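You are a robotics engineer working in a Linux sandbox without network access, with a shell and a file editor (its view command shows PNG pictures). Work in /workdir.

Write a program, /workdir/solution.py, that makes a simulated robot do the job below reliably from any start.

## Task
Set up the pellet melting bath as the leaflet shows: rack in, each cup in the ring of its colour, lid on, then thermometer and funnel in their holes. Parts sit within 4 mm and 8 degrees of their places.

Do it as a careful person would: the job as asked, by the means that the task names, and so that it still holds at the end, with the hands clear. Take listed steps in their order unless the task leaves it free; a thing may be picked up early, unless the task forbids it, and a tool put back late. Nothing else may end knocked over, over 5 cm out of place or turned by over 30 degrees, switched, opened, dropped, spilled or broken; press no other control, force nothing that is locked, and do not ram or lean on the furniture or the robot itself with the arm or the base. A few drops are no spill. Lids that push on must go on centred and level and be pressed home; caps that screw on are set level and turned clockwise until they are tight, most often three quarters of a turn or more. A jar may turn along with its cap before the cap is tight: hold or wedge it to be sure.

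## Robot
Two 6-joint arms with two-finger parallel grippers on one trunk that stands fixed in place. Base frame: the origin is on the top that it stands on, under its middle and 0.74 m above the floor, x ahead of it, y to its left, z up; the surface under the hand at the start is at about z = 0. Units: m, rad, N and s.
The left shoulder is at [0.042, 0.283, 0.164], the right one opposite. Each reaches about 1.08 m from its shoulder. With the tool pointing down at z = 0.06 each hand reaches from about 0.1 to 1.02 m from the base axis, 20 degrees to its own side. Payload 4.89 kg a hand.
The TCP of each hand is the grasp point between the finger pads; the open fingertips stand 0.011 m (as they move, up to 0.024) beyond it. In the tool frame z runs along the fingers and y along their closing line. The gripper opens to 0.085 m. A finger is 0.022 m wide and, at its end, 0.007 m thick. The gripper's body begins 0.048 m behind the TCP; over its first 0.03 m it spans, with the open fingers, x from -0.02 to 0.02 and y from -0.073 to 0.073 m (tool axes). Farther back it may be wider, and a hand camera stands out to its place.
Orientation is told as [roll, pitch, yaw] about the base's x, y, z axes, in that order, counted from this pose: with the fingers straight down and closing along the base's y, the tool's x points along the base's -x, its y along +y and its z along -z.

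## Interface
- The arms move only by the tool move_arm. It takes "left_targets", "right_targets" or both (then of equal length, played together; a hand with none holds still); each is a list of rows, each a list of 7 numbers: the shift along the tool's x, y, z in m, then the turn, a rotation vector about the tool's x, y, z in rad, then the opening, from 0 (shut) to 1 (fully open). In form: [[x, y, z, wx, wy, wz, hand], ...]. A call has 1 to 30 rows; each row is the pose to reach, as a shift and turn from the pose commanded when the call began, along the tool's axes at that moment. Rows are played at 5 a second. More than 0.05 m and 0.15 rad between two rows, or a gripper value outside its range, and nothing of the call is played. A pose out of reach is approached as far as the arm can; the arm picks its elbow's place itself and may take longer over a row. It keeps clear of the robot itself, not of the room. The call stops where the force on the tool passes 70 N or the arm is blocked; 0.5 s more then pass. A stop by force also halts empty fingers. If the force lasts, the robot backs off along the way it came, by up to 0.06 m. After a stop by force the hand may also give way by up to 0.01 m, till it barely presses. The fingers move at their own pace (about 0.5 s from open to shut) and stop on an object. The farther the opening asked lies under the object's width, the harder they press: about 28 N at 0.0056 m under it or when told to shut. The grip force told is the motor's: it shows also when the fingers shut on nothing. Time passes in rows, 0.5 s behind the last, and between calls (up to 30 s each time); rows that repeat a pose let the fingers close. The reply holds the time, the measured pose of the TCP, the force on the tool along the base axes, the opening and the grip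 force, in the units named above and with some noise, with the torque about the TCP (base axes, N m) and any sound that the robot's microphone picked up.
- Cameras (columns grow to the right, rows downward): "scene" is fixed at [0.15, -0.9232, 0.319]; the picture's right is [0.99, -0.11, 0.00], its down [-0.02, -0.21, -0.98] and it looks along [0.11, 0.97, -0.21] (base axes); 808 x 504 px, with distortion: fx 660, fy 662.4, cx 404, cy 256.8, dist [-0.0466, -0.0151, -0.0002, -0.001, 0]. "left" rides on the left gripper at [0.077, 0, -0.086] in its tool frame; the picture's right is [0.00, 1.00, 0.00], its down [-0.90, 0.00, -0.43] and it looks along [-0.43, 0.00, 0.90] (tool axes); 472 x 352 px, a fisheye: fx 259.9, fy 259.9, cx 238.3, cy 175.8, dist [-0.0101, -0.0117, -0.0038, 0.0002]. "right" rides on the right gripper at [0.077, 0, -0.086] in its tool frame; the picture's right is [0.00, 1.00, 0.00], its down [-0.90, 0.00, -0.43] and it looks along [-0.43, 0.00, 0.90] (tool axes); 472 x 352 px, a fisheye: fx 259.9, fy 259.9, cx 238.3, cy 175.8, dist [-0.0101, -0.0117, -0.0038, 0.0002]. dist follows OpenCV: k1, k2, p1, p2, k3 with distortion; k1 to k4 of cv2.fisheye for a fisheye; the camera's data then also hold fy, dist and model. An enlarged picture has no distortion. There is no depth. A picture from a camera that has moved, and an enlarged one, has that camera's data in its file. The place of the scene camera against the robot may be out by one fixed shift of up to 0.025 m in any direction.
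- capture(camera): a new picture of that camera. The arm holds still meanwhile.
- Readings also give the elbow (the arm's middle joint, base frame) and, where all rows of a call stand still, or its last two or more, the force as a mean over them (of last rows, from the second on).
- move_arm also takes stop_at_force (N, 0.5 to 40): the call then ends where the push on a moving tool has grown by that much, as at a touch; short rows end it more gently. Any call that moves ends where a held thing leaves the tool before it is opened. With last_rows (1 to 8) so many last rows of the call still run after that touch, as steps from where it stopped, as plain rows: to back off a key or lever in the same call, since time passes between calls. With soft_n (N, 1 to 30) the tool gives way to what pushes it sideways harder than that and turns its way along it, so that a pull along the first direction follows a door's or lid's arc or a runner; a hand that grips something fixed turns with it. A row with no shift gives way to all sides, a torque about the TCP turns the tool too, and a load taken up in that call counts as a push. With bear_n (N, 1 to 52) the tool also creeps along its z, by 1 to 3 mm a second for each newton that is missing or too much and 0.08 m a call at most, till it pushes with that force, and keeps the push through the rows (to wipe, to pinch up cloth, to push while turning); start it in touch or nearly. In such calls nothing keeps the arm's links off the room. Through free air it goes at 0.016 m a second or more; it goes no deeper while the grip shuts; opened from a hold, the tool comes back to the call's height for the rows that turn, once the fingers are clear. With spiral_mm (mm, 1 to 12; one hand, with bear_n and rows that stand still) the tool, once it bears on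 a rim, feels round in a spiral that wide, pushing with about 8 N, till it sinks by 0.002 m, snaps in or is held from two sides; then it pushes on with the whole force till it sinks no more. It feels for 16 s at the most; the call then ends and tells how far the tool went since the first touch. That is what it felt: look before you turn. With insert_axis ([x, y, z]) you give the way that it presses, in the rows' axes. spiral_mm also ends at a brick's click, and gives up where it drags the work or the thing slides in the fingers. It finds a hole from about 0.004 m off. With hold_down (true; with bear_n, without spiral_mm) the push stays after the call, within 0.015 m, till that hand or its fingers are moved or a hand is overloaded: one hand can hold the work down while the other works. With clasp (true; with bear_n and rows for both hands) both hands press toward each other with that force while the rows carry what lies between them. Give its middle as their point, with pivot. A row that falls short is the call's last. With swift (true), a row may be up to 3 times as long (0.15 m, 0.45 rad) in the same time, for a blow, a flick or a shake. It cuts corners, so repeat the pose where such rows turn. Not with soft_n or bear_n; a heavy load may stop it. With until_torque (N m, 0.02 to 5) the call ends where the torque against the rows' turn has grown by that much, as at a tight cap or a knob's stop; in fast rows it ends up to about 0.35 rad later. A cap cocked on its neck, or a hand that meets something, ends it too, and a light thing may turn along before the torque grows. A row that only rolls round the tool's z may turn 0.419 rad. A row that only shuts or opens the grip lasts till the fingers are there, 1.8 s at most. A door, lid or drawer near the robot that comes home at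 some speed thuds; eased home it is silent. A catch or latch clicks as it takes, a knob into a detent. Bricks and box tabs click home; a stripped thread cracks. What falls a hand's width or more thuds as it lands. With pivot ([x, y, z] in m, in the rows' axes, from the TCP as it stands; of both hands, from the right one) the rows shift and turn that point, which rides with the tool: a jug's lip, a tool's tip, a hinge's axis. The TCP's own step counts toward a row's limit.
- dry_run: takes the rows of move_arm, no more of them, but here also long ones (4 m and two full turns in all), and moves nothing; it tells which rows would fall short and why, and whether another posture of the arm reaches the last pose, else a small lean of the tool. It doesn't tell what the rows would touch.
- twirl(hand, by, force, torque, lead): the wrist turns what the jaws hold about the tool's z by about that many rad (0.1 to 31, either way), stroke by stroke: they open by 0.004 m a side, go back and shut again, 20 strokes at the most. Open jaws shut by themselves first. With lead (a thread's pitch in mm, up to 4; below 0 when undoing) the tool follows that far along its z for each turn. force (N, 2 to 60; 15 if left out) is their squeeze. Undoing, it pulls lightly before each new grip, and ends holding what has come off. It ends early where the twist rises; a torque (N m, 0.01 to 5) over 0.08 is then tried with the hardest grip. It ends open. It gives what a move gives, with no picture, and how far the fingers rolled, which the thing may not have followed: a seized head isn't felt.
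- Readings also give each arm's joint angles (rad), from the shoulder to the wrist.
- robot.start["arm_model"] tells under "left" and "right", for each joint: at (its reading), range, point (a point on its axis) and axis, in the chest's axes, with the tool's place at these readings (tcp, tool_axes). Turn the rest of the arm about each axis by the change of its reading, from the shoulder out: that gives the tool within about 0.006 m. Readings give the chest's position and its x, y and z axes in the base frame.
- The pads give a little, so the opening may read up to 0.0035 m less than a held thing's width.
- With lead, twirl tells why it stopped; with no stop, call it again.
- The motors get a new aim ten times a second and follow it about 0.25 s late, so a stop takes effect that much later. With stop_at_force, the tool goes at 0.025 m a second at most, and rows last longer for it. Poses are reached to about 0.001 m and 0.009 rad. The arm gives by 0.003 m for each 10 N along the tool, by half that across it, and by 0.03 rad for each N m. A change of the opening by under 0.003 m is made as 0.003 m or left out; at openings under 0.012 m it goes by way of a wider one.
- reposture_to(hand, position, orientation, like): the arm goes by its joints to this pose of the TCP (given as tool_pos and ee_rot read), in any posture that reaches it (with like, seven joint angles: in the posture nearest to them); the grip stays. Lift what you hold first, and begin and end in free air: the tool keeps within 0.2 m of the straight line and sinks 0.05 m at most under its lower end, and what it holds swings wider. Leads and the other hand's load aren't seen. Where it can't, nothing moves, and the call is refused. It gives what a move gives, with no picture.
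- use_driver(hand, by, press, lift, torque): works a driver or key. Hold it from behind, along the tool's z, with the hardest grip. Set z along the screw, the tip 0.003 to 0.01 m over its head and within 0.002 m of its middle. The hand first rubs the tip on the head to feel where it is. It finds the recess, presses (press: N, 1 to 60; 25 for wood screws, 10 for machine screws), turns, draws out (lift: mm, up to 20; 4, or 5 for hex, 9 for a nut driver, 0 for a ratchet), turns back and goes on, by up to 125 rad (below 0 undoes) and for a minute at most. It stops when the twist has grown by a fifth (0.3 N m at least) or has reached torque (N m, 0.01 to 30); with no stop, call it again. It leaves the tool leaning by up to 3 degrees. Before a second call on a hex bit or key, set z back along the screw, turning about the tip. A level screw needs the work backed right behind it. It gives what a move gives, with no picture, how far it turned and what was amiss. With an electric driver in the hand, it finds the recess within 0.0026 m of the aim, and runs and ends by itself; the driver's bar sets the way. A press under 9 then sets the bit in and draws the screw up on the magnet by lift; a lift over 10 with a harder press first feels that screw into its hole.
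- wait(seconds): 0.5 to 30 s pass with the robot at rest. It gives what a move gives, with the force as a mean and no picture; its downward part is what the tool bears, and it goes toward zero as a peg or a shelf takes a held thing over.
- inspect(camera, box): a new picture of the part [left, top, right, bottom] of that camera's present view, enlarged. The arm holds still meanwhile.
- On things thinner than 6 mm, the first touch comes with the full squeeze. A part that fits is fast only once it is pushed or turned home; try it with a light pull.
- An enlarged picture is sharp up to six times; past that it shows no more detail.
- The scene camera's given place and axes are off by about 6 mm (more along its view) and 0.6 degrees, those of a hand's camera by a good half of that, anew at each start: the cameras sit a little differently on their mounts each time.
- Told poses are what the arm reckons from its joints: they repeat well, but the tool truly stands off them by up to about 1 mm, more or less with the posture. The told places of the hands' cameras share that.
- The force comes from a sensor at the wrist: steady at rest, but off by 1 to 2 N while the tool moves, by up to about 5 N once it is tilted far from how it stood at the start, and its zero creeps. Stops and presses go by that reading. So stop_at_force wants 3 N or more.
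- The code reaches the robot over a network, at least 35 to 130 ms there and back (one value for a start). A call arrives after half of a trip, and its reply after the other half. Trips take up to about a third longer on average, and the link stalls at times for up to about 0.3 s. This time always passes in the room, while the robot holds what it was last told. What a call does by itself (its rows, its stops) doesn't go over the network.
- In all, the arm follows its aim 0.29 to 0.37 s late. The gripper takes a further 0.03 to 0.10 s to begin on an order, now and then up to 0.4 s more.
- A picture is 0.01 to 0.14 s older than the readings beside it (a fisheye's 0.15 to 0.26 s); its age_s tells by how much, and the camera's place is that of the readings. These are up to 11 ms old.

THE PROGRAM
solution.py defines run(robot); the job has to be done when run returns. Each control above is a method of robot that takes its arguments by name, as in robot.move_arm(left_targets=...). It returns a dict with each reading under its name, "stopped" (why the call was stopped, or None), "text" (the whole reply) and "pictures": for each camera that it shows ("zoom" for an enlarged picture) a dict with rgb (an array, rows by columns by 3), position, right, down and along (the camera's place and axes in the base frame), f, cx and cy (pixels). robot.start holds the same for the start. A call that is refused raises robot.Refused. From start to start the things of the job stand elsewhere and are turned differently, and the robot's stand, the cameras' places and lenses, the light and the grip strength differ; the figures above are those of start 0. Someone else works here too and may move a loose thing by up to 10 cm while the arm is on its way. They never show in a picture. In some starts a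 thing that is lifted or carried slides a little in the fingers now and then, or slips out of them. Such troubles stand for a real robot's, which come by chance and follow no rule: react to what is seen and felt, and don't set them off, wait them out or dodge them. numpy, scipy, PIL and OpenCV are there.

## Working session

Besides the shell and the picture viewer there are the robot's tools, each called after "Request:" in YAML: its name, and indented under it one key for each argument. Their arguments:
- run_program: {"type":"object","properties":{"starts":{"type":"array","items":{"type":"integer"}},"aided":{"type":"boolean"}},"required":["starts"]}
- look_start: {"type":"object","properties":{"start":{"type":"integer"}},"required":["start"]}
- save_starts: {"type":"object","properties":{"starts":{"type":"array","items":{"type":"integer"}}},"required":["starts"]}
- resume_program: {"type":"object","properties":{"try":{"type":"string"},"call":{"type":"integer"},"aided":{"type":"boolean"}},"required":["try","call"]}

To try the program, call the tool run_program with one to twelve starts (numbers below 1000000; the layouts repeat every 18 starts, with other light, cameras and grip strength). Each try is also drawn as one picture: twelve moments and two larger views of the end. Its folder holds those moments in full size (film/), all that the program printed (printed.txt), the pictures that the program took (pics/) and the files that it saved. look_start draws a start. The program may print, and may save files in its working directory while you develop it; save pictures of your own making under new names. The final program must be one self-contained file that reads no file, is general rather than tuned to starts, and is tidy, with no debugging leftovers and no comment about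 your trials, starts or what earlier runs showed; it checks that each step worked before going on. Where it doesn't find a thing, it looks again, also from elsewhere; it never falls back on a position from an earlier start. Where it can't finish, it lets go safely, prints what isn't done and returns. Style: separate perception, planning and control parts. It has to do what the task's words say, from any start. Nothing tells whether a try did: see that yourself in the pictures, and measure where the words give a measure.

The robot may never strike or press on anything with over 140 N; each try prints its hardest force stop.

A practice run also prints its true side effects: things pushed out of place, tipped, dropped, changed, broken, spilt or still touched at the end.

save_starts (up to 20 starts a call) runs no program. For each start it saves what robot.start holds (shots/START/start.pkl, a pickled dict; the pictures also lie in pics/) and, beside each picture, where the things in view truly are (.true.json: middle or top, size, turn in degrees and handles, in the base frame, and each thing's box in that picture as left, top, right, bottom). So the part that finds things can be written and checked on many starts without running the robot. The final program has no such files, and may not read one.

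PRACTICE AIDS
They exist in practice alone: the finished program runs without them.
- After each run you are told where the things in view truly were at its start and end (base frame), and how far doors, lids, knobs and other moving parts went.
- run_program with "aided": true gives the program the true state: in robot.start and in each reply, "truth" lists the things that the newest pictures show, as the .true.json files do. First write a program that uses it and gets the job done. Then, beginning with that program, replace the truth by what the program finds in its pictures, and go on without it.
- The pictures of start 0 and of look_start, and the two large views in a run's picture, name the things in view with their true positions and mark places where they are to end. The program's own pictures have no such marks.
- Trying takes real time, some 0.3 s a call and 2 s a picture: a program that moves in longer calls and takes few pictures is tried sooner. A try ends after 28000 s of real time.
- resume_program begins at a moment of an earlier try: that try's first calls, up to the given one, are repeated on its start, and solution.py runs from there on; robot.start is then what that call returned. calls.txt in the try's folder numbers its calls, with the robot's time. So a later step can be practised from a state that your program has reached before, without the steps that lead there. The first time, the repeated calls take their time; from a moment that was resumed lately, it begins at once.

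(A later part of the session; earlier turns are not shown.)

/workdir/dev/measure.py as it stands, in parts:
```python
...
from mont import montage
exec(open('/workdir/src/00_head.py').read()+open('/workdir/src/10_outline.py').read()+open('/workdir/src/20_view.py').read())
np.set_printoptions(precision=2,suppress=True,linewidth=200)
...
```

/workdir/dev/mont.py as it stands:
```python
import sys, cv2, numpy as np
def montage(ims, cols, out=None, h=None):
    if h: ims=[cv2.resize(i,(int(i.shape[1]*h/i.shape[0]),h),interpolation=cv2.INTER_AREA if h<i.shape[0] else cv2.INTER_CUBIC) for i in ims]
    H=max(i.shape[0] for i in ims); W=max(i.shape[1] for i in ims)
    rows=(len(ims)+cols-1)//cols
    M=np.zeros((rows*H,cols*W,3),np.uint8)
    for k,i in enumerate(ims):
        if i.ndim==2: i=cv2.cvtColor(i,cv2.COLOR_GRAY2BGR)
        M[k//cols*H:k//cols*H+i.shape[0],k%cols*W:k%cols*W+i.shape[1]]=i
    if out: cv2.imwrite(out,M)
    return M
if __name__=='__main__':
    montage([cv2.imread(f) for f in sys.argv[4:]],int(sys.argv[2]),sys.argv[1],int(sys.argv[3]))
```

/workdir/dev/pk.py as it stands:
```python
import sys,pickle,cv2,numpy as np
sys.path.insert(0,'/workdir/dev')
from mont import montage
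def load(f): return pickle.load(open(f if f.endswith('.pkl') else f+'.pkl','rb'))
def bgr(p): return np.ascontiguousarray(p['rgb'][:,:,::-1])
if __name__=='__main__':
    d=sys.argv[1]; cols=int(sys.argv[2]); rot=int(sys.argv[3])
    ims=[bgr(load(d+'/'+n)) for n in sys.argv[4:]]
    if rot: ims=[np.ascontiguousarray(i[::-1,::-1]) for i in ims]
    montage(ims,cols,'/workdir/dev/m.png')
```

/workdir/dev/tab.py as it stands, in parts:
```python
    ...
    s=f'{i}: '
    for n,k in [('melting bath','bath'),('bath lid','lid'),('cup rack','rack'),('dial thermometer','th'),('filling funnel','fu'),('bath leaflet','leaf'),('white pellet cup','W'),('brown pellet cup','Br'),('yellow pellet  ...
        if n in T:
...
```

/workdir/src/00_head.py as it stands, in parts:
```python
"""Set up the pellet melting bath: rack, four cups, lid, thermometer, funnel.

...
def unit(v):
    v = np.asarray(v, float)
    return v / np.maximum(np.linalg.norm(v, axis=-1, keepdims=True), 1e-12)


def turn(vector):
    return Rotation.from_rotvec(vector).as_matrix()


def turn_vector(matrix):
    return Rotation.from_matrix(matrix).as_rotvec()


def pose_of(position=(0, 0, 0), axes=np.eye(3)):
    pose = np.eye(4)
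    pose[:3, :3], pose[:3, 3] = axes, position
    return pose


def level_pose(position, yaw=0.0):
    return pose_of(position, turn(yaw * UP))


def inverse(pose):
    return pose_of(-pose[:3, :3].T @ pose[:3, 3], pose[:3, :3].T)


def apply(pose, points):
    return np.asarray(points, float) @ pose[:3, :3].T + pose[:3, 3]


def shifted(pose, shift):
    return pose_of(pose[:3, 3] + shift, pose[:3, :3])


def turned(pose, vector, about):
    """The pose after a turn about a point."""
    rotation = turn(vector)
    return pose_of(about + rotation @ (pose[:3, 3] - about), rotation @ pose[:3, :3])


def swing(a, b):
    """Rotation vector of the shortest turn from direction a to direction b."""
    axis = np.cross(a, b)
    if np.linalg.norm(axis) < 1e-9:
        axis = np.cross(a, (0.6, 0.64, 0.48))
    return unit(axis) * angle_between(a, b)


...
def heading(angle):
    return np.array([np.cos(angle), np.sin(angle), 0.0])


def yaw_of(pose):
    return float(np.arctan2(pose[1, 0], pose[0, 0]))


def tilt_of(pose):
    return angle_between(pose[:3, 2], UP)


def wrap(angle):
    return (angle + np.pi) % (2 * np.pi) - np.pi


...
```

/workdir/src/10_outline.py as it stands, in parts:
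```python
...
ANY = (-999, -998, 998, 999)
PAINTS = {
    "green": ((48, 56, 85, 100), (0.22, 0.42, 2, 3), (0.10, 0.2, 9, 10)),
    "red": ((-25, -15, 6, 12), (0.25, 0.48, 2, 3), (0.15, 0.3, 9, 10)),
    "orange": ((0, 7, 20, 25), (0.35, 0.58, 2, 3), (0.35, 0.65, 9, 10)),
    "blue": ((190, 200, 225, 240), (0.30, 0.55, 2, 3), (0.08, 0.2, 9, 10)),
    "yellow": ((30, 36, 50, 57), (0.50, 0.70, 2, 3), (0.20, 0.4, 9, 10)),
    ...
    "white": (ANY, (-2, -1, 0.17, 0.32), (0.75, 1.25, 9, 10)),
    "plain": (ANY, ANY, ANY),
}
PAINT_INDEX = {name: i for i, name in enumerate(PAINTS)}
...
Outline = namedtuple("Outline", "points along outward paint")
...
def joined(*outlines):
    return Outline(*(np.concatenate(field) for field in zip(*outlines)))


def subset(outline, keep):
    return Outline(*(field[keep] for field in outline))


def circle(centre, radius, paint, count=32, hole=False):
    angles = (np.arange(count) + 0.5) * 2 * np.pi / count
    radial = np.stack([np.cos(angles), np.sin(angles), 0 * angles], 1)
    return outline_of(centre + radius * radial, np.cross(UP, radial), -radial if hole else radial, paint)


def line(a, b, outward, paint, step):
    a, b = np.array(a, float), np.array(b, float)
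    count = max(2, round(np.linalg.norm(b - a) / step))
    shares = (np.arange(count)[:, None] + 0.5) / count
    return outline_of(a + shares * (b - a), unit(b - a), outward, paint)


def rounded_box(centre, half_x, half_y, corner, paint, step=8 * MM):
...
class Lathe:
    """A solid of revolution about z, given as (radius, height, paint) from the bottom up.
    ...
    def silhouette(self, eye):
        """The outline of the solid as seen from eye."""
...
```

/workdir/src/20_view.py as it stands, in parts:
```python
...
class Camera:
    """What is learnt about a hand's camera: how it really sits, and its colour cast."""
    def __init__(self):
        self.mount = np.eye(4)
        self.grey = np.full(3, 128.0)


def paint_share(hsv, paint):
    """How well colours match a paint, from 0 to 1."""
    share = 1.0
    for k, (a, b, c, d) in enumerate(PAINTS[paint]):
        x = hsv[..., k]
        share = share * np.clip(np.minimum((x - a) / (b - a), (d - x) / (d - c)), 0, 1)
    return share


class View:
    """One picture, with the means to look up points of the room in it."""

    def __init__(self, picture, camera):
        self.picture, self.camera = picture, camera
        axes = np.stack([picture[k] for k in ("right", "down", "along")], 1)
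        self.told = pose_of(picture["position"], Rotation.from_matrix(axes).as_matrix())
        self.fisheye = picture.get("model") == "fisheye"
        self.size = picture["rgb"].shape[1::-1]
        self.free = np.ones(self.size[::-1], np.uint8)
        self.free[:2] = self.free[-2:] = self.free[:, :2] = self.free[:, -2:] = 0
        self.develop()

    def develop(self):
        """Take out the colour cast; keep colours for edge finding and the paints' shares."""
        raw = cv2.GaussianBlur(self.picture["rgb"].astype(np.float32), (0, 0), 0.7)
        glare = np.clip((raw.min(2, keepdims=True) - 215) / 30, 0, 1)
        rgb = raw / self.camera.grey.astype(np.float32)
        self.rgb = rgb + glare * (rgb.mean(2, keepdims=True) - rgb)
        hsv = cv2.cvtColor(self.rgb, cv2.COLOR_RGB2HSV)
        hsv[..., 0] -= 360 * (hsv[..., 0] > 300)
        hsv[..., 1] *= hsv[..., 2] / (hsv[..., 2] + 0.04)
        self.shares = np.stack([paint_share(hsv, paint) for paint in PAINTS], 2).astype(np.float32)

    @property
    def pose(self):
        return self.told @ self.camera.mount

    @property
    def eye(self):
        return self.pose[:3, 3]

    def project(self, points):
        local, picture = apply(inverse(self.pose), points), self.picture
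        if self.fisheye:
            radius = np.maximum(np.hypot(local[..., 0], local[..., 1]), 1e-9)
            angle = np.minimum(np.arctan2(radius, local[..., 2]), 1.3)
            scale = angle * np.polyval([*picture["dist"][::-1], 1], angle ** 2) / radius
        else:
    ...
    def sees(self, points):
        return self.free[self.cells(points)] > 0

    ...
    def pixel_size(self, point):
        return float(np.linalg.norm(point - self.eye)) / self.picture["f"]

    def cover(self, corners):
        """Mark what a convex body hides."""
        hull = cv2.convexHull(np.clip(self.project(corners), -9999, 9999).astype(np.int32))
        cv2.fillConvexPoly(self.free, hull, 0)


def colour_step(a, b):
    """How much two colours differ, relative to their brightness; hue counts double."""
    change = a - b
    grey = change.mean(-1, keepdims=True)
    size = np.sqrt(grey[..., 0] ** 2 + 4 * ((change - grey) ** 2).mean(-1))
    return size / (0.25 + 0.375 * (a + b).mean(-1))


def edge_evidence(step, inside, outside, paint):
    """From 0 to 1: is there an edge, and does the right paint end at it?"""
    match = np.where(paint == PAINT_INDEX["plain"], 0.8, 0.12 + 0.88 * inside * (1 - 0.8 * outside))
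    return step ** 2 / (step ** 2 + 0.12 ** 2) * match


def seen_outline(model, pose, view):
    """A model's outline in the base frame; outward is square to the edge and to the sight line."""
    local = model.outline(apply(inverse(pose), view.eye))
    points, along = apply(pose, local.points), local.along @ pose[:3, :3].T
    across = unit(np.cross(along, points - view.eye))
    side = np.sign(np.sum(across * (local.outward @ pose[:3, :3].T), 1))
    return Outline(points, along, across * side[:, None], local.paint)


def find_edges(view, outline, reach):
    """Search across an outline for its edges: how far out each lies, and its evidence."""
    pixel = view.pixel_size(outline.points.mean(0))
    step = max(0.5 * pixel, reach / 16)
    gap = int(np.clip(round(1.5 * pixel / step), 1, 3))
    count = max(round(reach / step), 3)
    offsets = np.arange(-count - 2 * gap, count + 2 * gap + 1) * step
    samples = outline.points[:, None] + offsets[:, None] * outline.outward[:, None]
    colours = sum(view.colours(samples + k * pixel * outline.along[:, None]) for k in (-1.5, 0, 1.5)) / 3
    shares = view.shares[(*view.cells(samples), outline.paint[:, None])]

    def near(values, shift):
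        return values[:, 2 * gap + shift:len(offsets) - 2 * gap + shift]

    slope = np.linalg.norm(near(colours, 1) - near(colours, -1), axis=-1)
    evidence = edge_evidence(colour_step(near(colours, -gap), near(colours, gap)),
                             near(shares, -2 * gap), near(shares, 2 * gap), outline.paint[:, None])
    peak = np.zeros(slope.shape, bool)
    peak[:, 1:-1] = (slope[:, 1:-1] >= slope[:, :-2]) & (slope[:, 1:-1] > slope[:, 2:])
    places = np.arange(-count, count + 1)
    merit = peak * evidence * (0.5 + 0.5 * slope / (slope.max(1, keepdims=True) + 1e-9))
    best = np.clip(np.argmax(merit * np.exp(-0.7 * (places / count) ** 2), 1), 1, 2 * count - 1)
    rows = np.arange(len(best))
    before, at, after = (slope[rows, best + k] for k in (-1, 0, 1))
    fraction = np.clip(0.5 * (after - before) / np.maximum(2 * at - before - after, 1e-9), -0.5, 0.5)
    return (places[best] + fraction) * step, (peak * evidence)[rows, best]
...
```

```bash
cd /workdir; python3 - <<'E'
s=open('src/10_outline.py').read()
s=s.replace('''    "plain": (ANY, ANY, ANY),
''','''    "steel": (ANY, ANY, ANY),
    "plain": (ANY, ANY, ANY),
''')
open('src/10_outline.py','w').write(s)
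E
cat > src/12_things.py <<'E'

# An upright prism with rounded corners, hollow if it has a wall.
Solid = namedtuple("Solid", "pose half corner wall")


def block(centre, half, corner=0, wall=0, axes=np.eye(3)):
    """A solid from measures in millimetres."""
    return Solid(pose_of(np.multiply(centre, MM), axes), np.multiply(half, MM), corner * MM, wall * MM)


def rod(radius, bottom, top, x=0, y=0):
    return block((x, y, (bottom + top) / 2), (radius, radius, (top - bottom) / 2), radius)


def placed(solids, pose):
    return [solid._replace(pose=pose @ solid.pose) for solid in solids]


def solid_distance(solid, points):
    """Signed distance of points from a solid."""
    local = np.abs((points - solid.pose[:3, 3]) @ solid.pose[:3, :3]) - solid.half
    x, y, z = local[..., 0] + solid.corner, local[..., 1] + solid.corner, local[..., 2]
    side = np.hypot(np.maximum(x, 0), np.maximum(y, 0)) + np.minimum(np.maximum(x, y), 0) - solid.corner
    if solid.wall:
        side = np.abs(side + solid.wall / 2) - solid.wall / 2
    return np.hypot(np.maximum(side, 0), np.maximum(z, 0)) + np.minimum(np.maximum(side, z), 0)


def skin_of(solids):
    """Points on the surfaces of solids."""
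    points = []
    for solid in solids:
        x, y, z = solid.half
        rim = (circle((0, 0, 0), x, "plain", 16) if solid.corner >= max(x, y)
               else rounded_box((0, 0, 0), x, y, solid.corner, "plain", 20 * MM)).points
        points += [apply(solid.pose, rim + height * UP) for height in np.linspace(-z, z, 2 + int(z / 8 / MM))]
    return np.vstack(points)


class Model:
    """A thing's shape in its own frame: z up from its foot, x along its length.

    mark is the patch of paint that it is looked for by: paint, height of its middle, radius.
    """

    def __init__(self, solids, edges=(), lathe=None, mark=None, round_=False):
        self.solids, self.edges, self.lathe, self.round = solids, edges, lathe, round_
        self.skin = skin_of(solids)
        self.paint, height, radius = mark or ("plain", 0, 0)
        self.mark, self.mark_radius = height * MM * UP, radius * MM

    def outline(self, eye):
        return joined(*self.edges, *([self.lathe.silhouette(eye)] if self.lathe else []))


def at(x=0, y=0, z=0):
    return np.array([x, y, z]) * MM


TABLE = block((500, 0, -50), (900, 1500, 50))
BOARD_TOP = 9 * MM
BOARD = Model(
    [block((0, -36, -4.5), (360, 110, 4.5)), block((-252.5, -108, 35), (66.5, 16, 35), 5)],
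    [rounded_box(at(0, -36), 360 * MM, 110 * MM, 1 * MM, "wood", 20 * MM),
     rounded_box(at(-252.5, -108, 70), 66.4 * MM, 16 * MM, 5 * MM, "plain")])
# Beyond the board's right end stand another kit and its leaflet.
NEIGHBOURS = [block((700, 0, 20), (300, 170, 35)), block((720, 250, 130), (300, 140, 140))]

BATH = Model(
    [block((0, 0, 24), (98, 64, 24), 26, 4), block((0, 0, 2), (98, 64, 2), 26)],
    [rounded_box(at(z=48), 93.9 * MM, 59.9 * MM, 22.2 * MM, "green"),
     rounded_box(at(z=48), 97.85 * MM, 63.85 * MM, 26.2 * MM, "white")],
    mark=("green", 30, 55))

LEAFLET = Model(
    [block((0, -19, 132), (210, 153, 3), axes=turn((60.3 * DEG, 0, 0))), block((0, 60, 100), (210, 38, 100))],
    [line(at(-210, -96, 1), at(210, -96, 1), (0, -1, -1), "white", 8 * MM)]
    + [line(at(s * 210, -96, 1), at(s * 210, 55, 265), (s, 0, 0), "white", 12 * MM) for s in (-1, 1)])

# The thermometer's end is at -x, the funnel's at +x, as the leaflet shows them from left to right.
RINGS = {"yellow": at(-36, 27), "black": at(36, 27), "white": at(-36, -27), "brown": at(36, -27)}
RING_PAINTS = {"yellow": "wood", "black": "plain", "white": "plain", "brown": "plain"}
RACK_PLATE = 29.5 * MM
RACK = Model(
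    [block((0, 0, 28), (91, 57, 1.5), 19), rod(7, 29, 68)]
    + [rod(3, 0, 27, x, y) for x, y in product((-78, 78), (-44, 44))],
    [circle(RINGS[colour] + RACK_PLATE * UP, 25.65 * MM, paint, 28) for colour, paint in RING_PAINTS.items()]
    + [circle(at(-76, 0, 29.5), 5.75 * MM, "plain", 14), circle(at(76, 0, 29.5), 9.25 * MM, "plain", 18),
       rounded_box(at(z=29.5), 91 * MM, 56.9 * MM, 19.2 * MM, "plain", 12 * MM)],
    Lathe((0, 29.5, None), (7, 29.5, "red"), (7, 66.5, "red"), (5.5, 68, "red"), (0, 68, None)),
    mark=("red", 54, 9))

LID_TOP = 43.5 * MM
HOLES = {"thermometer": at(-76, 0, 43.5), "funnel": at(76, 0, 43.5)}
LID = Model(
    [block((0, 0, 26), (98, 64, 17.5), 26), block((0, 0, 5), (103, 69, 5), 31), rod(11, 43, 65)],
    [circle(HOLES["thermometer"], 11.2 * MM, "orange"), circle(HOLES["thermometer"], 5.3 * MM, "orange", 16, True),
     circle(HOLES["funnel"], 14.8 * MM, "blue"), circle(HOLES["funnel"], 8.9 * MM, "blue", 16, True),
     rounded_box(at(z=43.5), 97 * MM, 63 * MM, 25.4 * MM, "white", 12 * MM)],
    Lathe((0, 43.5, None), (11, 43.5, "green"), (11, 64, "green"), (10, 65, "green"), (0, 65, None)),
    mark=("green", 58, 12))

STEM_WIDTH = 5 * MM
THERMOMETER = Model(
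    [rod(2.5, 0, 66), rod(8, 66, 86), rod(19, 86, 97)],
    lathe=Lathe((0, 0, None), (2.5, 0, "steel"), (2.5, 66, "orange"), (8, 66, "orange"), (8, 86, "orange"),
                (17.5, 86, "orange"), (19, 87.5, "orange"), (19, 95.5, "orange"), (17.5, 97, "orange"), (0, 97, None)),
    mark=("orange", 87, 15), round_=True)

FUNNEL = Model(
    [rod(6, 0, 58), rod(14, 58, 66), rod(21, 66, 75), rod(25, 75, 94)],
    lathe=Lathe((0, 0, "blue"), (4.5, 0, "blue"), (6.1, 3.5, "blue"), (6.1, 58, "blue"), (12, 58, "blue"),
                (12, 61, "blue"), (25, 80.5, "blue"), (25, 94, "blue"), (0, 94, None)),
    mark=("blue", 83, 23), round_=True)


def cup_model(paint):
    return Model([rod(19, 0, 60)],
                 lathe=Lathe((0, 0, paint), (18, 0, paint), (19, 1.2, paint), (19, 60, paint), (0, 60, None)),
                 mark=(paint, 32, 22), round_=True)


CUPS = {f"{colour} cup": colour for colour in RINGS}
MODELS = {"bath": BATH, "board": BOARD, "leaflet": LEAFLET, "rack": RACK, "lid": LID,
          "thermometer": THERMOMETER, "funnel": FUNNEL, **{name: cup_model(c) for name, c in CUPS.items()}}
PARTS = ["rack", *CUPS, "lid", "thermometer", "funnel"]

E
cat > src/14_robot.py <<'E'

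FULL_OPENING = 0.085
CAMERA_IN_TOOL = pose_of((0.077, 0, -0.086), np.array([[0, 1, 0], [-0.902, 0, -0.432], [-0.432, 0, 0.902]]).T)


def fingertip_depth(opening):
    """How far the fingertips stand beyond the TCP."""
    return np.sqrt(0.0575 ** 2 - (opening / 2 - 0.0057) ** 2) - 0.033


def lofted(near, far, step):
    """Points on a body between two rectangles, each given as (x0, x1, y0, y1, z) in millimetres."""
    near, far = np.array(near, float), np.array(far, float)
    sizes = near[1] - near[0], max(near[3] - near[2], far[3] - far[2]), abs(far[4] - near[4])
    shares = np.stack(np.meshgrid(*[np.linspace(0, 1, 2 + int(size / step)) for size in sizes]), -1).reshape(-1, 3)
    a, b, c = shares[(np.abs(shares - 0.5) > 0.499).any(1)].T
    x0, x1, y0, y1, z = (near + c[:, None] * (far - near)).T
    return np.stack([x0 + a * (x1 - x0), y0 + b * (y1 - y0), z], 1) * MM


def finger_pieces(opening):
    """The fingers, their links and the palm, as convex sets of points in the tool frame."""
    face, tip = opening / 2 / MM, fingertip_depth(opening) / MM
    finger = [
        lofted((-11, 11, face, face + 7.5, tip), (-11, 11, face, face + 13.5, tip - 7), 5),
        lofted((-11, 11, face, face + 13.5, tip - 7), (-11, 11, face, face + 14, tip - 38), 7),
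        lofted((-14, 14, face + 1, face + 16, tip - 38), (-19.5, 19.5, face, face + 32, tip - 53), 10),
        lofted((-19.5, 19.5, face, face + 32, tip - 53), (-19.5, 19.5, 5, 70, -88), 13)]
    palm = lofted((-20, 20, -22, 22, -48), (-30, 30, -42, 42, -95), 15)
    return finger + [piece * (1, -1, 1) for piece in finger] + [palm]


HAND_BODY = np.vstack([
    skin_of([rod(39, -145, -95)]),
    lofted((-57, -33, -17, 17, -80), (-57, -33, -17, 17, -126), 15),
    lofted((62, 92, -16, 16, -81), (66, 99, -16, 16, -121), 12),
    lofted((38, 66, -8, 8, -100), (38, 66, -8, 8, -128), 15)])


def hand_skin(opening):
    return np.vstack([HAND_BODY, *finger_pieces(opening)])


def capsule(a, b, radius):
    """A solid round the line from a to b that reaches radius past both."""
    length = np.linalg.norm(b - a)
    return Solid(pose_of((a + b) / 2, turn(swing(UP, unit(b - a)))),
                 np.array([radius, radius, length / 2 + radius]), radius, 0)


# The trunk between the arms: its foot, its bracket and the mast that leans back from it.
TRUNK = [rod(48, 0, 70), block((-10, 0, 85), (75, 30, 20)), capsule(at(10, 0, 100), at(-220, 0, 800), 30 * MM)]


class ArmModel:
    """Kinematics of one arm in its elbow-up posture. Joint vectors hold the six joints that move."""

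    UPPER, FORE, OFFSET, WRIST, TOOL = 0.425, 0.392, 0.134, 0.100, 0.242

    def __init__(self, model, chest):
        self.base = np.add(model["point"][0], chest)
        self.side = np.sign(model["axis"][0][2])
        self.limits = np.delete(model["range"], 2, 0) + (0.06, -0.06)

    def frames(self, q):
        """The normal of the arm's plane, elbow, forearm's end, wrist link's direction, tool pose."""
        out = heading(self.side * q[0])
        normal = np.array([-out[1], out[0], 0])
        upper, fore, link, ahead = (np.sin(a) * out + np.cos(a) * UP for a in (
            q[1], q[1] + q[2], q[1] + q[2] - q[3] + np.pi / 2, q[1] + q[2] - q[3] + np.pi))
        elbow = self.base + self.UPPER * upper
        end = elbow + self.FORE * fore
        z = np.sin(q[4]) * ahead + np.cos(q[4]) * self.side * normal
        x = -link * np.cos(q[5]) - self.side * np.cross(z, link) * np.sin(q[5])
        tcp = end + self.side * self.OFFSET * normal + self.WRIST * link + self.TOOL * z
        return self.side * normal, elbow, end, link, pose_of(tcp, np.stack([x, np.cross(z, x), z], 1))

    def tool(self, q):
        return self.frames(q)[-1]

    def solve(self, pose):
        """The joints for a tool pose, or None where it is out of reach or near a singular posture."""
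        x, z = pose[:3, 0], pose[:3, 2]
        wrist = pose[:3, 3] - self.TOOL * z - self.base
        distance = np.hypot(*wrist[:2])
        if distance < self.OFFSET + 0.035:
            return None
        bearing = np.arctan2(wrist[1], wrist[0]) - self.side * np.arcsin(self.OFFSET / distance)
        out = heading(bearing)
        normal = np.array([-out[1], out[0], 0])
        q5 = np.arccos(np.clip(self.side * z @ normal, -1, 1))
        link = unit(np.cross(z, normal))
        ahead, height = (wrist - self.WRIST * link) @ out, (wrist - self.WRIST * link)[2]
        cosine = (ahead ** 2 + height ** 2 - self.UPPER ** 2 - self.FORE ** 2) / (2 * self.UPPER * self.FORE)
        if abs(cosine) > 0.96 or np.sin(q5) < 0.35:
            return None
        q3 = np.arccos(cosine)
        q2 = np.arctan2(ahead, height) - np.arctan2(self.FORE * np.sin(q3), self.UPPER + self.FORE * cosine)
        q4 = q2 + q3 + wrap(np.pi / 2 - np.arctan2(link @ out, link[2]))
        q6 = np.arctan2(-self.side * x @ np.cross(z, link), -x @ link)
        q = np.array([self.side * bearing, q2, q3, q4, q5, q6])
        return q if np.all((q > self.limits[:, 0]) & (q < self.limits[:, 1])) else None

    def links(self, q):
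        """The links as (end, end, radius), from the shoulder's housing to the wrist."""
        side, elbow, end, link, tool = self.frames(q)
        offset, z = self.OFFSET * side, tool[:3, 2]
        wrist = end + offset + self.WRIST * link
        return [(self.base, self.base + 0.15 * side, 0.062), (self.base + offset, elbow + offset, 0.052),
                (elbow + 0.15 * side, elbow, 0.062), (elbow, end, 0.042), (end - 0.02 * side, end + offset, 0.042),
                (end + offset - 0.02 * link, wrist, 0.042), (wrist - 0.02 * z, wrist + 0.07 * z, 0.042)]

    def stand(self):
        x, y = self.base[:2] / MM
        return [rod(77, 0, 50, x, y), rod(63, 0, 230, x, y)]

    def solids(self, q):
        hand = [block((20, 0, -110), (80, 42, 35)), block((0, 0, -35), (22, 75, 58))]
        return self.stand() + [capsule(*link) for link in self.links(q)] + placed(hand, self.tool(q))

E
python3 - <<'E'
s=open('/workdir/src/20_view.py').read()
a=s.index('def edge_evidence'); 
s=s[:a]+'''def edge_evidence(step, inside, outside, paint):
    """From 0 to 1: is there an edge, and does the right paint end at it?"""
    match = np.where(paint >= PAINT_INDEX["steel"], 0.8, 0.12 + 0.88 * inside * (1 - 0.8 * outside))
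    return step ** 2 / (step ** 2 + 0.12 ** 2) * match


def seen_outline(model, pose, view):
    """A model's outline in the base frame; outward is square to the edge and to the sight line."""
    local = model.outline(apply(inverse(pose), view.eye))
    points, along = apply(pose, local.points), local.along @ pose[:3, :3].T
    across = unit(np.cross(along, points - view.eye))
    side = np.sign(np.sum(across * (local.outward @ pose[:3, :3].T), 1))
    return Outline(points, along, across * side[:, None], local.paint)


def edge_profiles(view, outline, count, step):
    """Slope of the colour and evidence of an edge at count steps to both sides of an outline."""
    pixel = view.pixel_size(outline.points.mean(0))
    gap = int(np.clip(round(1.5 * pixel / step), 1, 3))
    offsets = np.arange(-count - 2 * gap, count + 2 * gap + 1) * step
    samples = outline.points[:, None] + offsets[:, None] * outline.outward[:, None]
    colours = sum(view.colours(samples + k * pixel * outline.along[:, None]) for k in (-1.5, 0, 1.5)) / 3
    shares = view.shares[(*view.cells(samples), outline.paint[:, None])]

    def near(values, shift):
        return values[:, 2 * gap + shift:len(offsets) - 2 * gap + shift]

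    slope = np.linalg.norm(near(colours, 1) - near(colours, -1), axis=-1)
    return slope, edge_evidence(colour_step(near(colours, -gap), near(colours, gap)),
                                near(shares, -2 * gap), near(shares, 2 * gap), outline.paint[:, None])


def find_edges(view, outline, reach):
    """Search across an outline for its edges: how far out each lies, and its evidence."""
    step = max(0.5 * view.pixel_size(outline.points.mean(0)), reach / 16)
    count = max(round(reach / step), 3)
    slope, evidence = edge_profiles(view, outline, count, step)
    stem = outline.paint == PAINT_INDEX["steel"]
    if stem.any():
        # The shiny stem has streaks, so an edge of it counts only together with the opposite one.
        opposite = subset(outline._replace(points=outline.points - STEM_WIDTH * outline.outward), stem)
        far_slope, far_evidence = edge_profiles(view, opposite, count, step)
        slope[stem], evidence[stem] = np.sqrt(slope[stem] * far_slope), np.sqrt(evidence[stem] * far_evidence)
    evidence[:, [0, -1]] = 0
    evidence[:, 1:-1] *= (slope[:, 1:-1] >= slope[:, :-2]) & (slope[:, 1:-1] > slope[:, 2:])
    places = np.arange(-count, count + 1)
    merit = evidence * (0.5 + 0.5 * slope / (slope.max(1, keepdims=True) + 1e-9))
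    best = np.clip(np.argmax(merit * np.exp(-0.7 * (places / count) ** 2), 1), 1, 2 * count - 1)
    rows = np.arange(len(best))
    before, peak, after = (slope[rows, best + k] for k in (-1, 0, 1))
    fraction = np.clip(0.5 * (after - before) / np.maximum(2 * peak - before - after, 1e-9), -0.5, 0.5)
    return (places[best] + fraction) * step, evidence[rows, best]


def hidden(points, eye, solids):
    """Which points the solids hide from the eye."""
    blocked = np.zeros(len(points), bool)
    centre = points.mean(0)
    spread = np.linalg.norm(points - centre, axis=1).max()
    shares = np.linspace(0.012, 1, 60)[:, None] ** 1.5
    for solid in solids:
        near = solid_distance(solid, centre + shares * (eye - centre)) < spread + 10 * MM
        if near.any():
            blocked |= (solid_distance(solid, points + shares[near, None] * (eye - points)) < -0.5 * MM).any(0)
    return blocked


def visible_outline(model, pose, view, others=()):
    outline = seen_outline(model, pose, view)
    return subset(outline, view.sees(outline.points) & ~hidden(outline.points, view.eye, others))


def lever_rows(outline, about):
    return np.hstack([outline.outward, np.cross(outline.points - about, outline.outward)])


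def edge_weights(view, outline, evidence):
    """Neighbouring edges share their errors, so a picture counts as a limited number of them."""
    error = 0.3 * view.pixel_size(outline.points.mean(0)) + 0.1 * MM
    return evidence / error ** 2 * min(1.0, 40 / len(evidence))


def solve_robustly(rows, offsets, weights, scale, prior, pull):
    """Least squares that discounts stray edges; the prior draws the answer toward pull."""
    answer = np.zeros(rows.shape[1])
    for _ in range(4):
        trust = weights / (1 + ((offsets - rows @ answer) / scale) ** 2) ** 2
        answer = np.linalg.solve(rows.T @ (rows * trust[:, None]) + prior,
                                 rows.T @ (trust * offsets) + prior @ pull)
    return answer


def doubt(shift, turn_, axes=np.eye(3)):
    """A prior from the spreads of a pose along and about some axes, in millimetres and degrees."""
    prior = np.zeros((6, 6))
    for part, spread in ((slice(0, 3), np.multiply(shift, MM)), (slice(3, 6), np.multiply(turn_, DEG))):
        prior[part, part] = axes @ np.diag(np.ones(3) / spread ** 2) @ axes.T
    return prior


def pose_gap(pose, wanted, centre):
    """Shift of a thing's point and turn that take it from pose to wanted."""
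    return np.r_[apply(wanted, centre) - apply(pose, centre), turn_vector(wanted[:3, :3] @ pose[:3, :3].T)]


def stepped(pose, step, centre):
    return shifted(turned(pose, step[3:6], apply(pose, centre)), step[:3])


def fit_pose(model, start, views, prior, reach, others=(), expected=None):
    """Lay a model on the pictures' edges, searching ever nearer to its outline."""
    pose, expected = start, start if expected is None else expected
    finest = max(0.8 * MM, 1.5 * min(view.pixel_size(start[:3, 3]) for view in views))
    for reach in np.r_[np.geomspace(max(reach, finest), finest, 7), finest]:
        equations = []
        for view in views:
            outline = visible_outline(model, pose, view, others)
            if len(outline.points) >= 8:
                offsets, evidence = find_edges(view, outline, reach)
                equations.append((lever_rows(outline, apply(pose, model.mark)), offsets,
                                  edge_weights(view, outline, evidence)))
        if not equations:
            break
        step = solve_robustly(*map(np.concatenate, zip(*equations)), reach, prior,
                              pose_gap(pose, expected, model.mark))
        pose = stepped(pose, step, model.mark)
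    return pose


def agreement(model, pose, views, others=()):
    """From 0 to 1: how much of the model's outline the pictures bear out. None if it isn't in view."""
    total = count = 0
    for view in views:
        outline = visible_outline(model, pose, view, others)
        if len(outline.points) >= 8:
            slack = 0.5 * MM + view.pixel_size(pose[:3, 3])
            offsets, evidence = find_edges(view, outline, 1.5 * slack)
            total += np.sum(evidence * np.exp(-0.5 * (offsets / slack) ** 2))
            count += len(offsets)
    return total / max(count, 30 * len(views)) if count else None


def calibrate(camera, views, bath):
    """Find how a camera sits on its hand from views of the bath; returns the bath's pose."""
    prior = np.zeros((12, 12))
    prior[:6, :6], prior[6:, 6:] = doubt((20, 20, 1), (0.2, 0.2, 10)), doubt((3, 3, 4), 0.3)
    expected = level_pose((*bath[:2, 3], BOARD_TOP), yaw_of(bath))
    for reach in np.array([12, 9, 7, 5, 4, 3, 2, 1.5, 1.2, 1.2]) * MM:
        equations = []
        for view in views:
            outline = visible_outline(BATH, bath, view)
            if reach > 3.5 * MM:
                outline = subset(outline, outline.paint == PAINT_INDEX["green"])
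            if len(outline.points) >= 8:
                offsets, evidence = find_edges(view, outline, reach)
                moved = lever_rows(outline, view.eye).reshape(-1, 2, 3) @ view.pose[:3, :3]
                equations.append((np.hstack([lever_rows(outline, apply(bath, BATH.mark)), -moved.reshape(-1, 6)]),
                                  offsets, edge_weights(view, outline, evidence)))
        pull = np.r_[pose_gap(bath, expected, BATH.mark), -camera.mount[:3, 3], -turn_vector(camera.mount[:3, :3])]
        step = solve_robustly(*map(np.concatenate, zip(*equations)), reach, prior, pull)
        bath = stepped(bath, step, BATH.mark)
        camera.mount = camera.mount @ pose_of(step[6:9], turn(step[9:]))
    return bath

'''
s=s.replace('''    def __init__(self, picture, camera):
        self.picture, self.camera = picture, camera''','''    def __init__(self, picture, camera, opening):
        self.picture, self.camera, self.opening = picture, camera, opening''')
s=s.replace('''        self.free = np.ones(self.size[::-1], np.uint8)
        self.free[:2] = self.free[-2:] = self.free[:, :2] = self.free[:, -2:] = 0
        self.develop()
''','''        self.develop()
''')
s=s.replace('''        self.shares = np.stack([paint_share(hsv, paint) for paint in PAINTS], 2).astype(np.float32)
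''','''        self.shares = np.stack([paint_share(hsv, paint) for paint in PAINTS], 2).astype(np.float32)
        self.free = self.clear_of_fingers()

    def clear_of_fingers(self):
        """The pixels that show the room: not the hand itself, the frame's edge or the lens's dark corners."""
        free = np.zeros(self.size[::-1], np.uint8)
        free[1:-1, 1:-1] = 1
        if self.fisheye:
            rows, columns = np.indices(free.shape)
            free[np.hypot(columns - self.picture["cx"], rows - self.picture["cy"]) > self.picture["f"]] = 0
        tool = self.told @ inverse(CAMERA_IN_TOOL)
        for piece in finger_pieces(self.opening):
            pixels = np.clip(self.project(apply(tool, piece)), -9999, 9999).astype(np.int32)
            cv2.fillConvexPoly(free, cv2.convexHull(pixels), 0)
        return cv2.erode(free, np.ones((5, 5), np.uint8))
''')
a=s.index('\n    def cover'); b=s.index('\n\ndef colour_step')
s=s[:a]+s[b:]
s=s.replace('''        self.grey = np.full(3, 128.0)
''','''        self.grey = np.full(3, 128.0)

    def balance(self, views):
        """Take the colour of the table, the commonest grey in wide views, as the standard."""
        pixels = np.vstack([cv2.blur(view.picture["rgb"], (5, 5))[view.free > 0] for view in views]).astype(float)
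        pixels = pixels[(pixels.max(1) > 35) & (pixels.max(1) < 240)]
        cast = np.ones(3)
        for limit in (0.35, 0.2, 0.12):
            even = pixels / cast
            grey = pixels[np.ptp(even, axis=1) < limit * even.max(1)]
            cast = np.median(grey / grey.mean(1, keepdims=True), 0)
        self.grey = cast * np.percentile(grey.mean(1), 40)
''')
open('/workdir/src/20_view.py','w').write(s)
E
cat > src/22_search.py <<'E'

def grid_of(*axes):
    return np.stack(np.meshgrid(*axes, indexing="ij"), -1)


def span(limit, step):
    """From -limit to limit millimetres, in metres."""
    return np.arange(-limit, limit + step / 2, step) * MM


class PaintMap:
    """How strongly wide views agree on each paint at each point above the table."""

    STEP = 5 * MM

    def __init__(self, views):
        self.points = grid_of(np.arange(0.04, 0.66, self.STEP), np.arange(-0.72, 0.56, self.STEP),
                              np.arange(0.015, 0.125, 0.01))
        total, weights = 0, 0
        for view in views:
            cells = view.cells(self.points)
            steepness = -unit(self.points - view.eye)[..., 2]
            weight = (view.free[cells] * steepness ** 4).astype(np.float32)[..., None]
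            total, weights = total + weight * view.shares[cells], weights + weight
        self.shares = total / (weights + 0.15)

    def spots(self, model, others, count):
        """The likeliest places of a model's mark, outside of known solids."""
        share = self.shares[..., PAINT_INDEX[model.paint]] ** 2
        size = model.mark_radius / self.STEP
        strength = (ndimage.gaussian_filter(share, (0.5 * size, 0.5 * size, 0.7))
                    - 0.8 * ndimage.gaussian_filter(share, (1.3 * size, 1.3 * size, 0.7)))
        peaks = (strength == ndimage.maximum_filter(strength, (5, 5, 5))) & (strength > 0.015)
        points = self.points[peaks][np.argsort(-strength[peaks])]
        for solid in others:
            points = points[solid_distance(solid, points) > 0.2 * model.mark_radius]
        chosen = []
        for point in points:
            if len(chosen) < count and all(np.linalg.norm((point - p) * (1, 1, 0.4)) > 0.015 for p in chosen):
                chosen.append(point)
        return chosen


def directions(tilts, step):
    """Axes for a round thing at the given tilts from upright, about step degrees apart."""
    found = []
    for tilt in np.multiply(tilts, DEG):
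        count = max(1, round(360 * np.sin(tilt) / step))
        found += [turn(tilt * heading(k * 2 * np.pi / count)) for k in range(count)]
    return found


def yaws(first, last, step):
    return [turn(angle * DEG * UP) for angle in np.arange(first, last, step)]


ATTITUDES = {"bath": yaws(-180, 0, 4), "leaflet": yaws(-120, -59, 3), "rack": yaws(0, 360, 4), "lid": yaws(0, 360, 4),
             "thermometer": directions((0, 17, 35, 53, 70, 85, 100), 15),
             "funnel": directions((0, 25, 50, 72, 90), 20),
             **{name: directions((0, 30, 60, 90), 25) for name in CUPS}}


def nearest_views(views, point, count=3):
    """The views that show a point best."""
    showing = [view for view in views if view.sees(point)]
    return sorted(showing, key=lambda view: view.pixel_size(point) / unit(view.eye - point)[2] ** 2)[:count]


def rough_poses(model, views, spot, attitudes, shifts, margin, count=3):
    """Try a model at each attitude and shift of its mark from a spot; the best (score, pose) first."""
    tried = []
    for axes in attitudes:
        pose = pose_of(spot - axes @ model.mark, axes)
        total = seen = 1e-9
        for view in views:
            outline = seen_outline(model, pose, view)
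            outline = subset(outline, slice(None, None, 1 + len(outline.points) // 70))
            points = outline.points + shifts[:, None]
            inner, outer = (view.cells(points + s * margin * outline.outward) for s in (-1, 1))
            evidence = edge_evidence(colour_step(view.rgb[inner], view.rgb[outer]),
                                     view.shares[(*inner, outline.paint)], view.shares[(*outer, outline.paint)],
                                     outline.paint)
            weight = view.free[outer] * np.where(outline.paint == PAINT_INDEX["steel"], 0.3, 1.0)
            total, seen = total + (evidence * weight).sum(1), seen + weight.sum(1) + 5
        scores = total / seen
        tried.append((float(np.max(scores)), shifted(pose, shifts[np.argmax(scores)])))
    return sorted(tried, key=lambda entry: -entry[0])[:count]


def sinking(model, pose, others):
    """How deep a thing at this pose would be in the table or in other things."""
    points = apply(pose, model.skin)
    return max(0.0, *(-solid_distance(solid, points).min() for solid in [TABLE, *others]))


Sighting = namedtuple("Sighting", "score pose")
NEARBY = grid_of(span(8, 4), span(8, 4), span(16, 8)).reshape(-1, 3)
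LOOSE = doubt(15, 12)


def best_fit(name, views, spot, others, attitudes=None):
    """The pose near a spot that explains the pictures best."""
    model = MODELS[name]
    found = []
    for _, pose in rough_poses(model, views, spot, attitudes or ATTITUDES[name], NEARBY, 2.5 * MM):
        pose = fit_pose(model, pose, views, LOOSE, 5 * MM, others)
        penalty = 10 * max(0.0, sinking(model, pose, others) - 6 * MM)
        found.append(Sighting((agreement(model, pose, views, others) or 0) - penalty, pose))
    return max(found, key=lambda sighting: sighting.score)


def search_part(name, views, paint_map, others):
    """Where a part may be in wide views, the likeliest first."""
    found = []
    for spot in paint_map.spots(MODELS[name], others, 6):
        near = nearest_views(views, spot)
        if near:
            found.append(best_fit(name, near, spot, others))
            if found[-1].score > 0.6:
                break
    return sorted(found, key=lambda sighting: -sighting.score)


def search_standing(name, views, spot, reach):
    """A large thing that stands level, within reach millimetres of a spot."""
    model = MODELS[name]
    shifts = grid_of(span(reach, 7), span(reach, 7), [0]).reshape(-1, 3)
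    found = []
    for _, pose in rough_poses(model, views, spot, ATTITUDES[name], shifts, 5 * MM):
        pose = fit_pose(model, pose, views, doubt((30, 30, 0.3), (0.05, 0.05, 10)), 10 * MM)
        found.append(Sighting(agreement(model, pose, views) or 0, pose))
    return max(found, key=lambda sighting: sighting.score)


def search_bath(views):
    spots = PaintMap(views).spots(BATH, [], 2)
    found = [search_standing("bath", nearest_views(views, spot) or views,
                             np.r_[spot[:2], BOARD_TOP] + BATH.mark, 35) for spot in spots]
    return max(found, key=lambda sighting: sighting.score, default=None)

E
cat > dev/lib.py <<'E'
import sys,glob,pickle,time,os,json
sys.path.insert(0,'/workdir/dev')
from pk import load,bgr
from mont import montage
for _f in sorted(glob.glob('/workdir/src/*.py')): exec(compile(open(_f).read(),_f,'exec'))
np.set_printoptions(precision=2,suppress=True,linewidth=200)
TRUE={'rack':'cup rack','lid':'bath lid','thermometer':'dial thermometer','funnel':'filling funnel','bath':'melting bath','leaflet':'bath leaflet',**{n:n.replace(' cup',' pellet cup') for n in CUPS}}
MID={'rack':34,'lid':32.5,'thermometer':48.5,'funnel':47,'bath':24,'leaflet':132.5,**{n:30 for n in CUPS}}
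def draw(model,pose,view,k=1,im=None,col=(255,0,255),others=()):
    if im is None: im=cv2.resize(bgr(view.picture),None,fx=k,fy=k,interpolation=cv2.INTER_CUBIC)
    o=visible_outline(model,pose,view,others)
    for u,v in view.project(o.points):
        if 0<u<2000 and 0<v<2000: cv2.circle(im,(int(round((u+.5)*k-.5)),int(round((v+.5)*k-.5))),1 if k>1 or not view.fisheye else 0,col,-1)
    return im
def err(name,pose,T):
    t=T.get(TRUE[name])
    if t is None: return 'no truth'
    d=(apply(pose,(0,0,MID[name]*MM))-t['centre'])/MM
    s=f"d={d.round(1)} tilt {tilt_of(pose)/DEG:.1f}/{t['tilt']}"
    if not MODELS[name].round: s+=f" dyaw {wrap(yaw_of(pose)-t['yaw']*DEG)/DEG:.1f}"
    return s
E
cat > dev/t1.py <<'E'
exec(open('/workdir/dev/lib.py').read())
ims=[]
for D in sys.argv[1:]:
    D+='/'; T=pickle.load(open(D+'truth.p','rb')); cams={h:Camera() for h in 'RL'}
    V=lambda n:View(load(D+n),cams[n.split('_')[1][0]],0.085)
    sv=[V(n) for n in('S_R0','S_R1','S_L1','S_L0')]
    cams['R'].balance(sv[:2]); cams['L'].balance(sv[2:]); [v.develop() for v in sv]
    t=time.time(); b=search_bath(sv); print(D,cams['R'].grey,cams['L'].grey,'bath %.2f'%b.score,err('bath',b.pose,T),'%.1fs'%(time.time()-t))
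    for h in 'RL':
        p=calibrate(cams[h],[V(f'Z_{h}{i}') for i in range(3)]+[v for v in sv if v.camera is cams[h]],b.pose); print(' cal',err('bath',p,T),cams[h].mount[:3,3]/MM)
    [v.develop() for v in sv]
    W={'bath':p}
    W['board']=fit_pose(BOARD,p,sv,doubt((5,5,.3),(.05,.05,2)),6*MM); print(' board',(W['board'][:3,3]-p[:3,3])/MM,agreement(BOARD,W['board'],sv))
    t=time.time(); s=search_standing('leaflet',sv,apply(p,(0,.23,-.009)),150); W['leaflet']=s.pose; print(' leaflet %.2f'%s.score,err('leaflet',s.pose,T),'%.1fs'%(time.time()-t))
    pm=PaintMap(sv)
    for n in ['lid','rack','funnel','thermometer',*CUPS]:
        others=[s for k,p in W.items() for s in placed(MODELS[k].solids,p)]+placed(NEIGHBOURS,W['board'])+TRUNK+[rod(77,0,230,60,420),rod(77,0,230,60,-420)]
        t=time.time(); f=search_part(n,sv,pm,others)
        if f: W[n]=f[0].pose
        print(' ',n,[round(float(s.score),2) for s in f],err(n,f[0].pose,T) if f else '','%.1fs'%(time.time()-t))
    for v in sv[1:3]:
        im=None
        for n,p in W.items(): im=draw(MODELS[n],p,v,2,im)
        im[cv2.resize(v.free,None,fx=2,fy=2)==0]//=2
        ims.append(im)
montage(ims,2,'/workdir/dev/m.png')
E
python3 dev/t1.py runs/007_start7 runs/007_start11
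```

```text
runs/007_start7/ [121.59 115.04 106.51] [117.45 114.29 109.31] bath 0.48 d=[-1.4 -0.9  0.2] tilt 0.0/0 dyaw -0.7 0.8s
 cal d=[-1.  -0.8 -0.4] tilt 0.0/0 dyaw -0.1 [-1.47  0.23 -4.36]
 cal d=[0.5 0.  0.2] tilt 0.1/0 dyaw -0.1 [ 2.45 -4.29 -6.56]
 board [-1.7  -1.73 -0.41] 0.4658990500101701
 leaflet 0.79 d=[-0.6 -1.6  1.5] tilt 0.0/0 dyaw -0.3 2.4s
  lid [0.51, 0.12, 0.11, 0.11, 0.1, -0.03] d=[-2.1 -0.6  0.4] tilt 0.5/0 dyaw -0.3 6.1s
  rack [0.68] d=[-0.8 -1.5  1.1] tilt 0.7/0 dyaw 0.1 1.1s
  funnel [0.6, 0.12, 0.07, 0.03, -0.13, -0.38] d=[-4.6 -5.2 -4. ] tilt 8.5/0 3.5s
  thermometer [0.58, 0.37, 0.34, 0.28, 0.26, 0.16] d=[ 1.4 -0.9 -2.6] tilt 82.0/85 4.3s
  yellow cup [0.63] d=[ 0.1 -0.6  0.9] tilt 1.8/0 0.4s
  black cup [0.65] d=[-1.1 -0.7 -0.1] tilt 93.0/90 0.5s
  white cup [0.6, 0.54, 0.42, 0.35, 0.34, 0.25] d=[81.6  2.3 -8.5] tilt 71.8/0 2.6s
  brown cup [0.8] d=[-0.7 -0.6 -0.5] tilt 1.4/0 0.5s
runs/007_start11/ [145.78 144.12 145.3 ] [133.05 134.27 138.75] bath 0.34 d=[  1.3 -17.2  -0.3] tilt 0.0/0 dyaw 0.0 1.1s
 cal d=[ 0.1 -0.3  0.1] tilt 0.1/0 dyaw -0.1 [ 0.39  0.87 -0.01]
 cal d=[ 0.1 -0.1 -0.7] tilt 0.0/0 dyaw 0.2 [-0.4  -3.23  0.96]
 board [-0.11 -1.1  -0.44] 0.44727163718736473
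 leaflet 0.55 d=[ 0.5  0.1 -0.4] tilt 0.1/0 dyaw -0.0 2.3s
  lid [0.48, 0.13, 0.12, 0.11, 0.1, -0.24] d=[-0.6 -0.5  0.2] tilt 0.6/0 dyaw -0.0 6.4s
  rack [0.66, 0.01] d=[-0.6 -0.8  0.9] tilt 0.7/0 dyaw 0.2 1.9s
  funnel [0.64] d=[-3.3  9.8  0.6] tilt 17.7/0 0.9s
  thermometer [0.34, 0.28, 0.23, 0.21, 0.18, 0.07] d=[-61.    0.3   5.9] tilt 75.3/54 5.8s
  yellow cup [0.73] d=[ 0.1 -0.8 -0. ] tilt 1.4/0 0.5s
  black cup [0.8] d=[-0.7 -0.2 -0.1] tilt 1.7/0 0.4s
  white cup [0.49, 0.48, 0.33, 0.29, 0.25, 0.12] d=[ 74.6 154.3  -2.8] tilt 51.2/0 2.7s
  brown cup [0.76] d=[-0.4 -1.2 -0.2] tilt 1.4/0 0.4s
```

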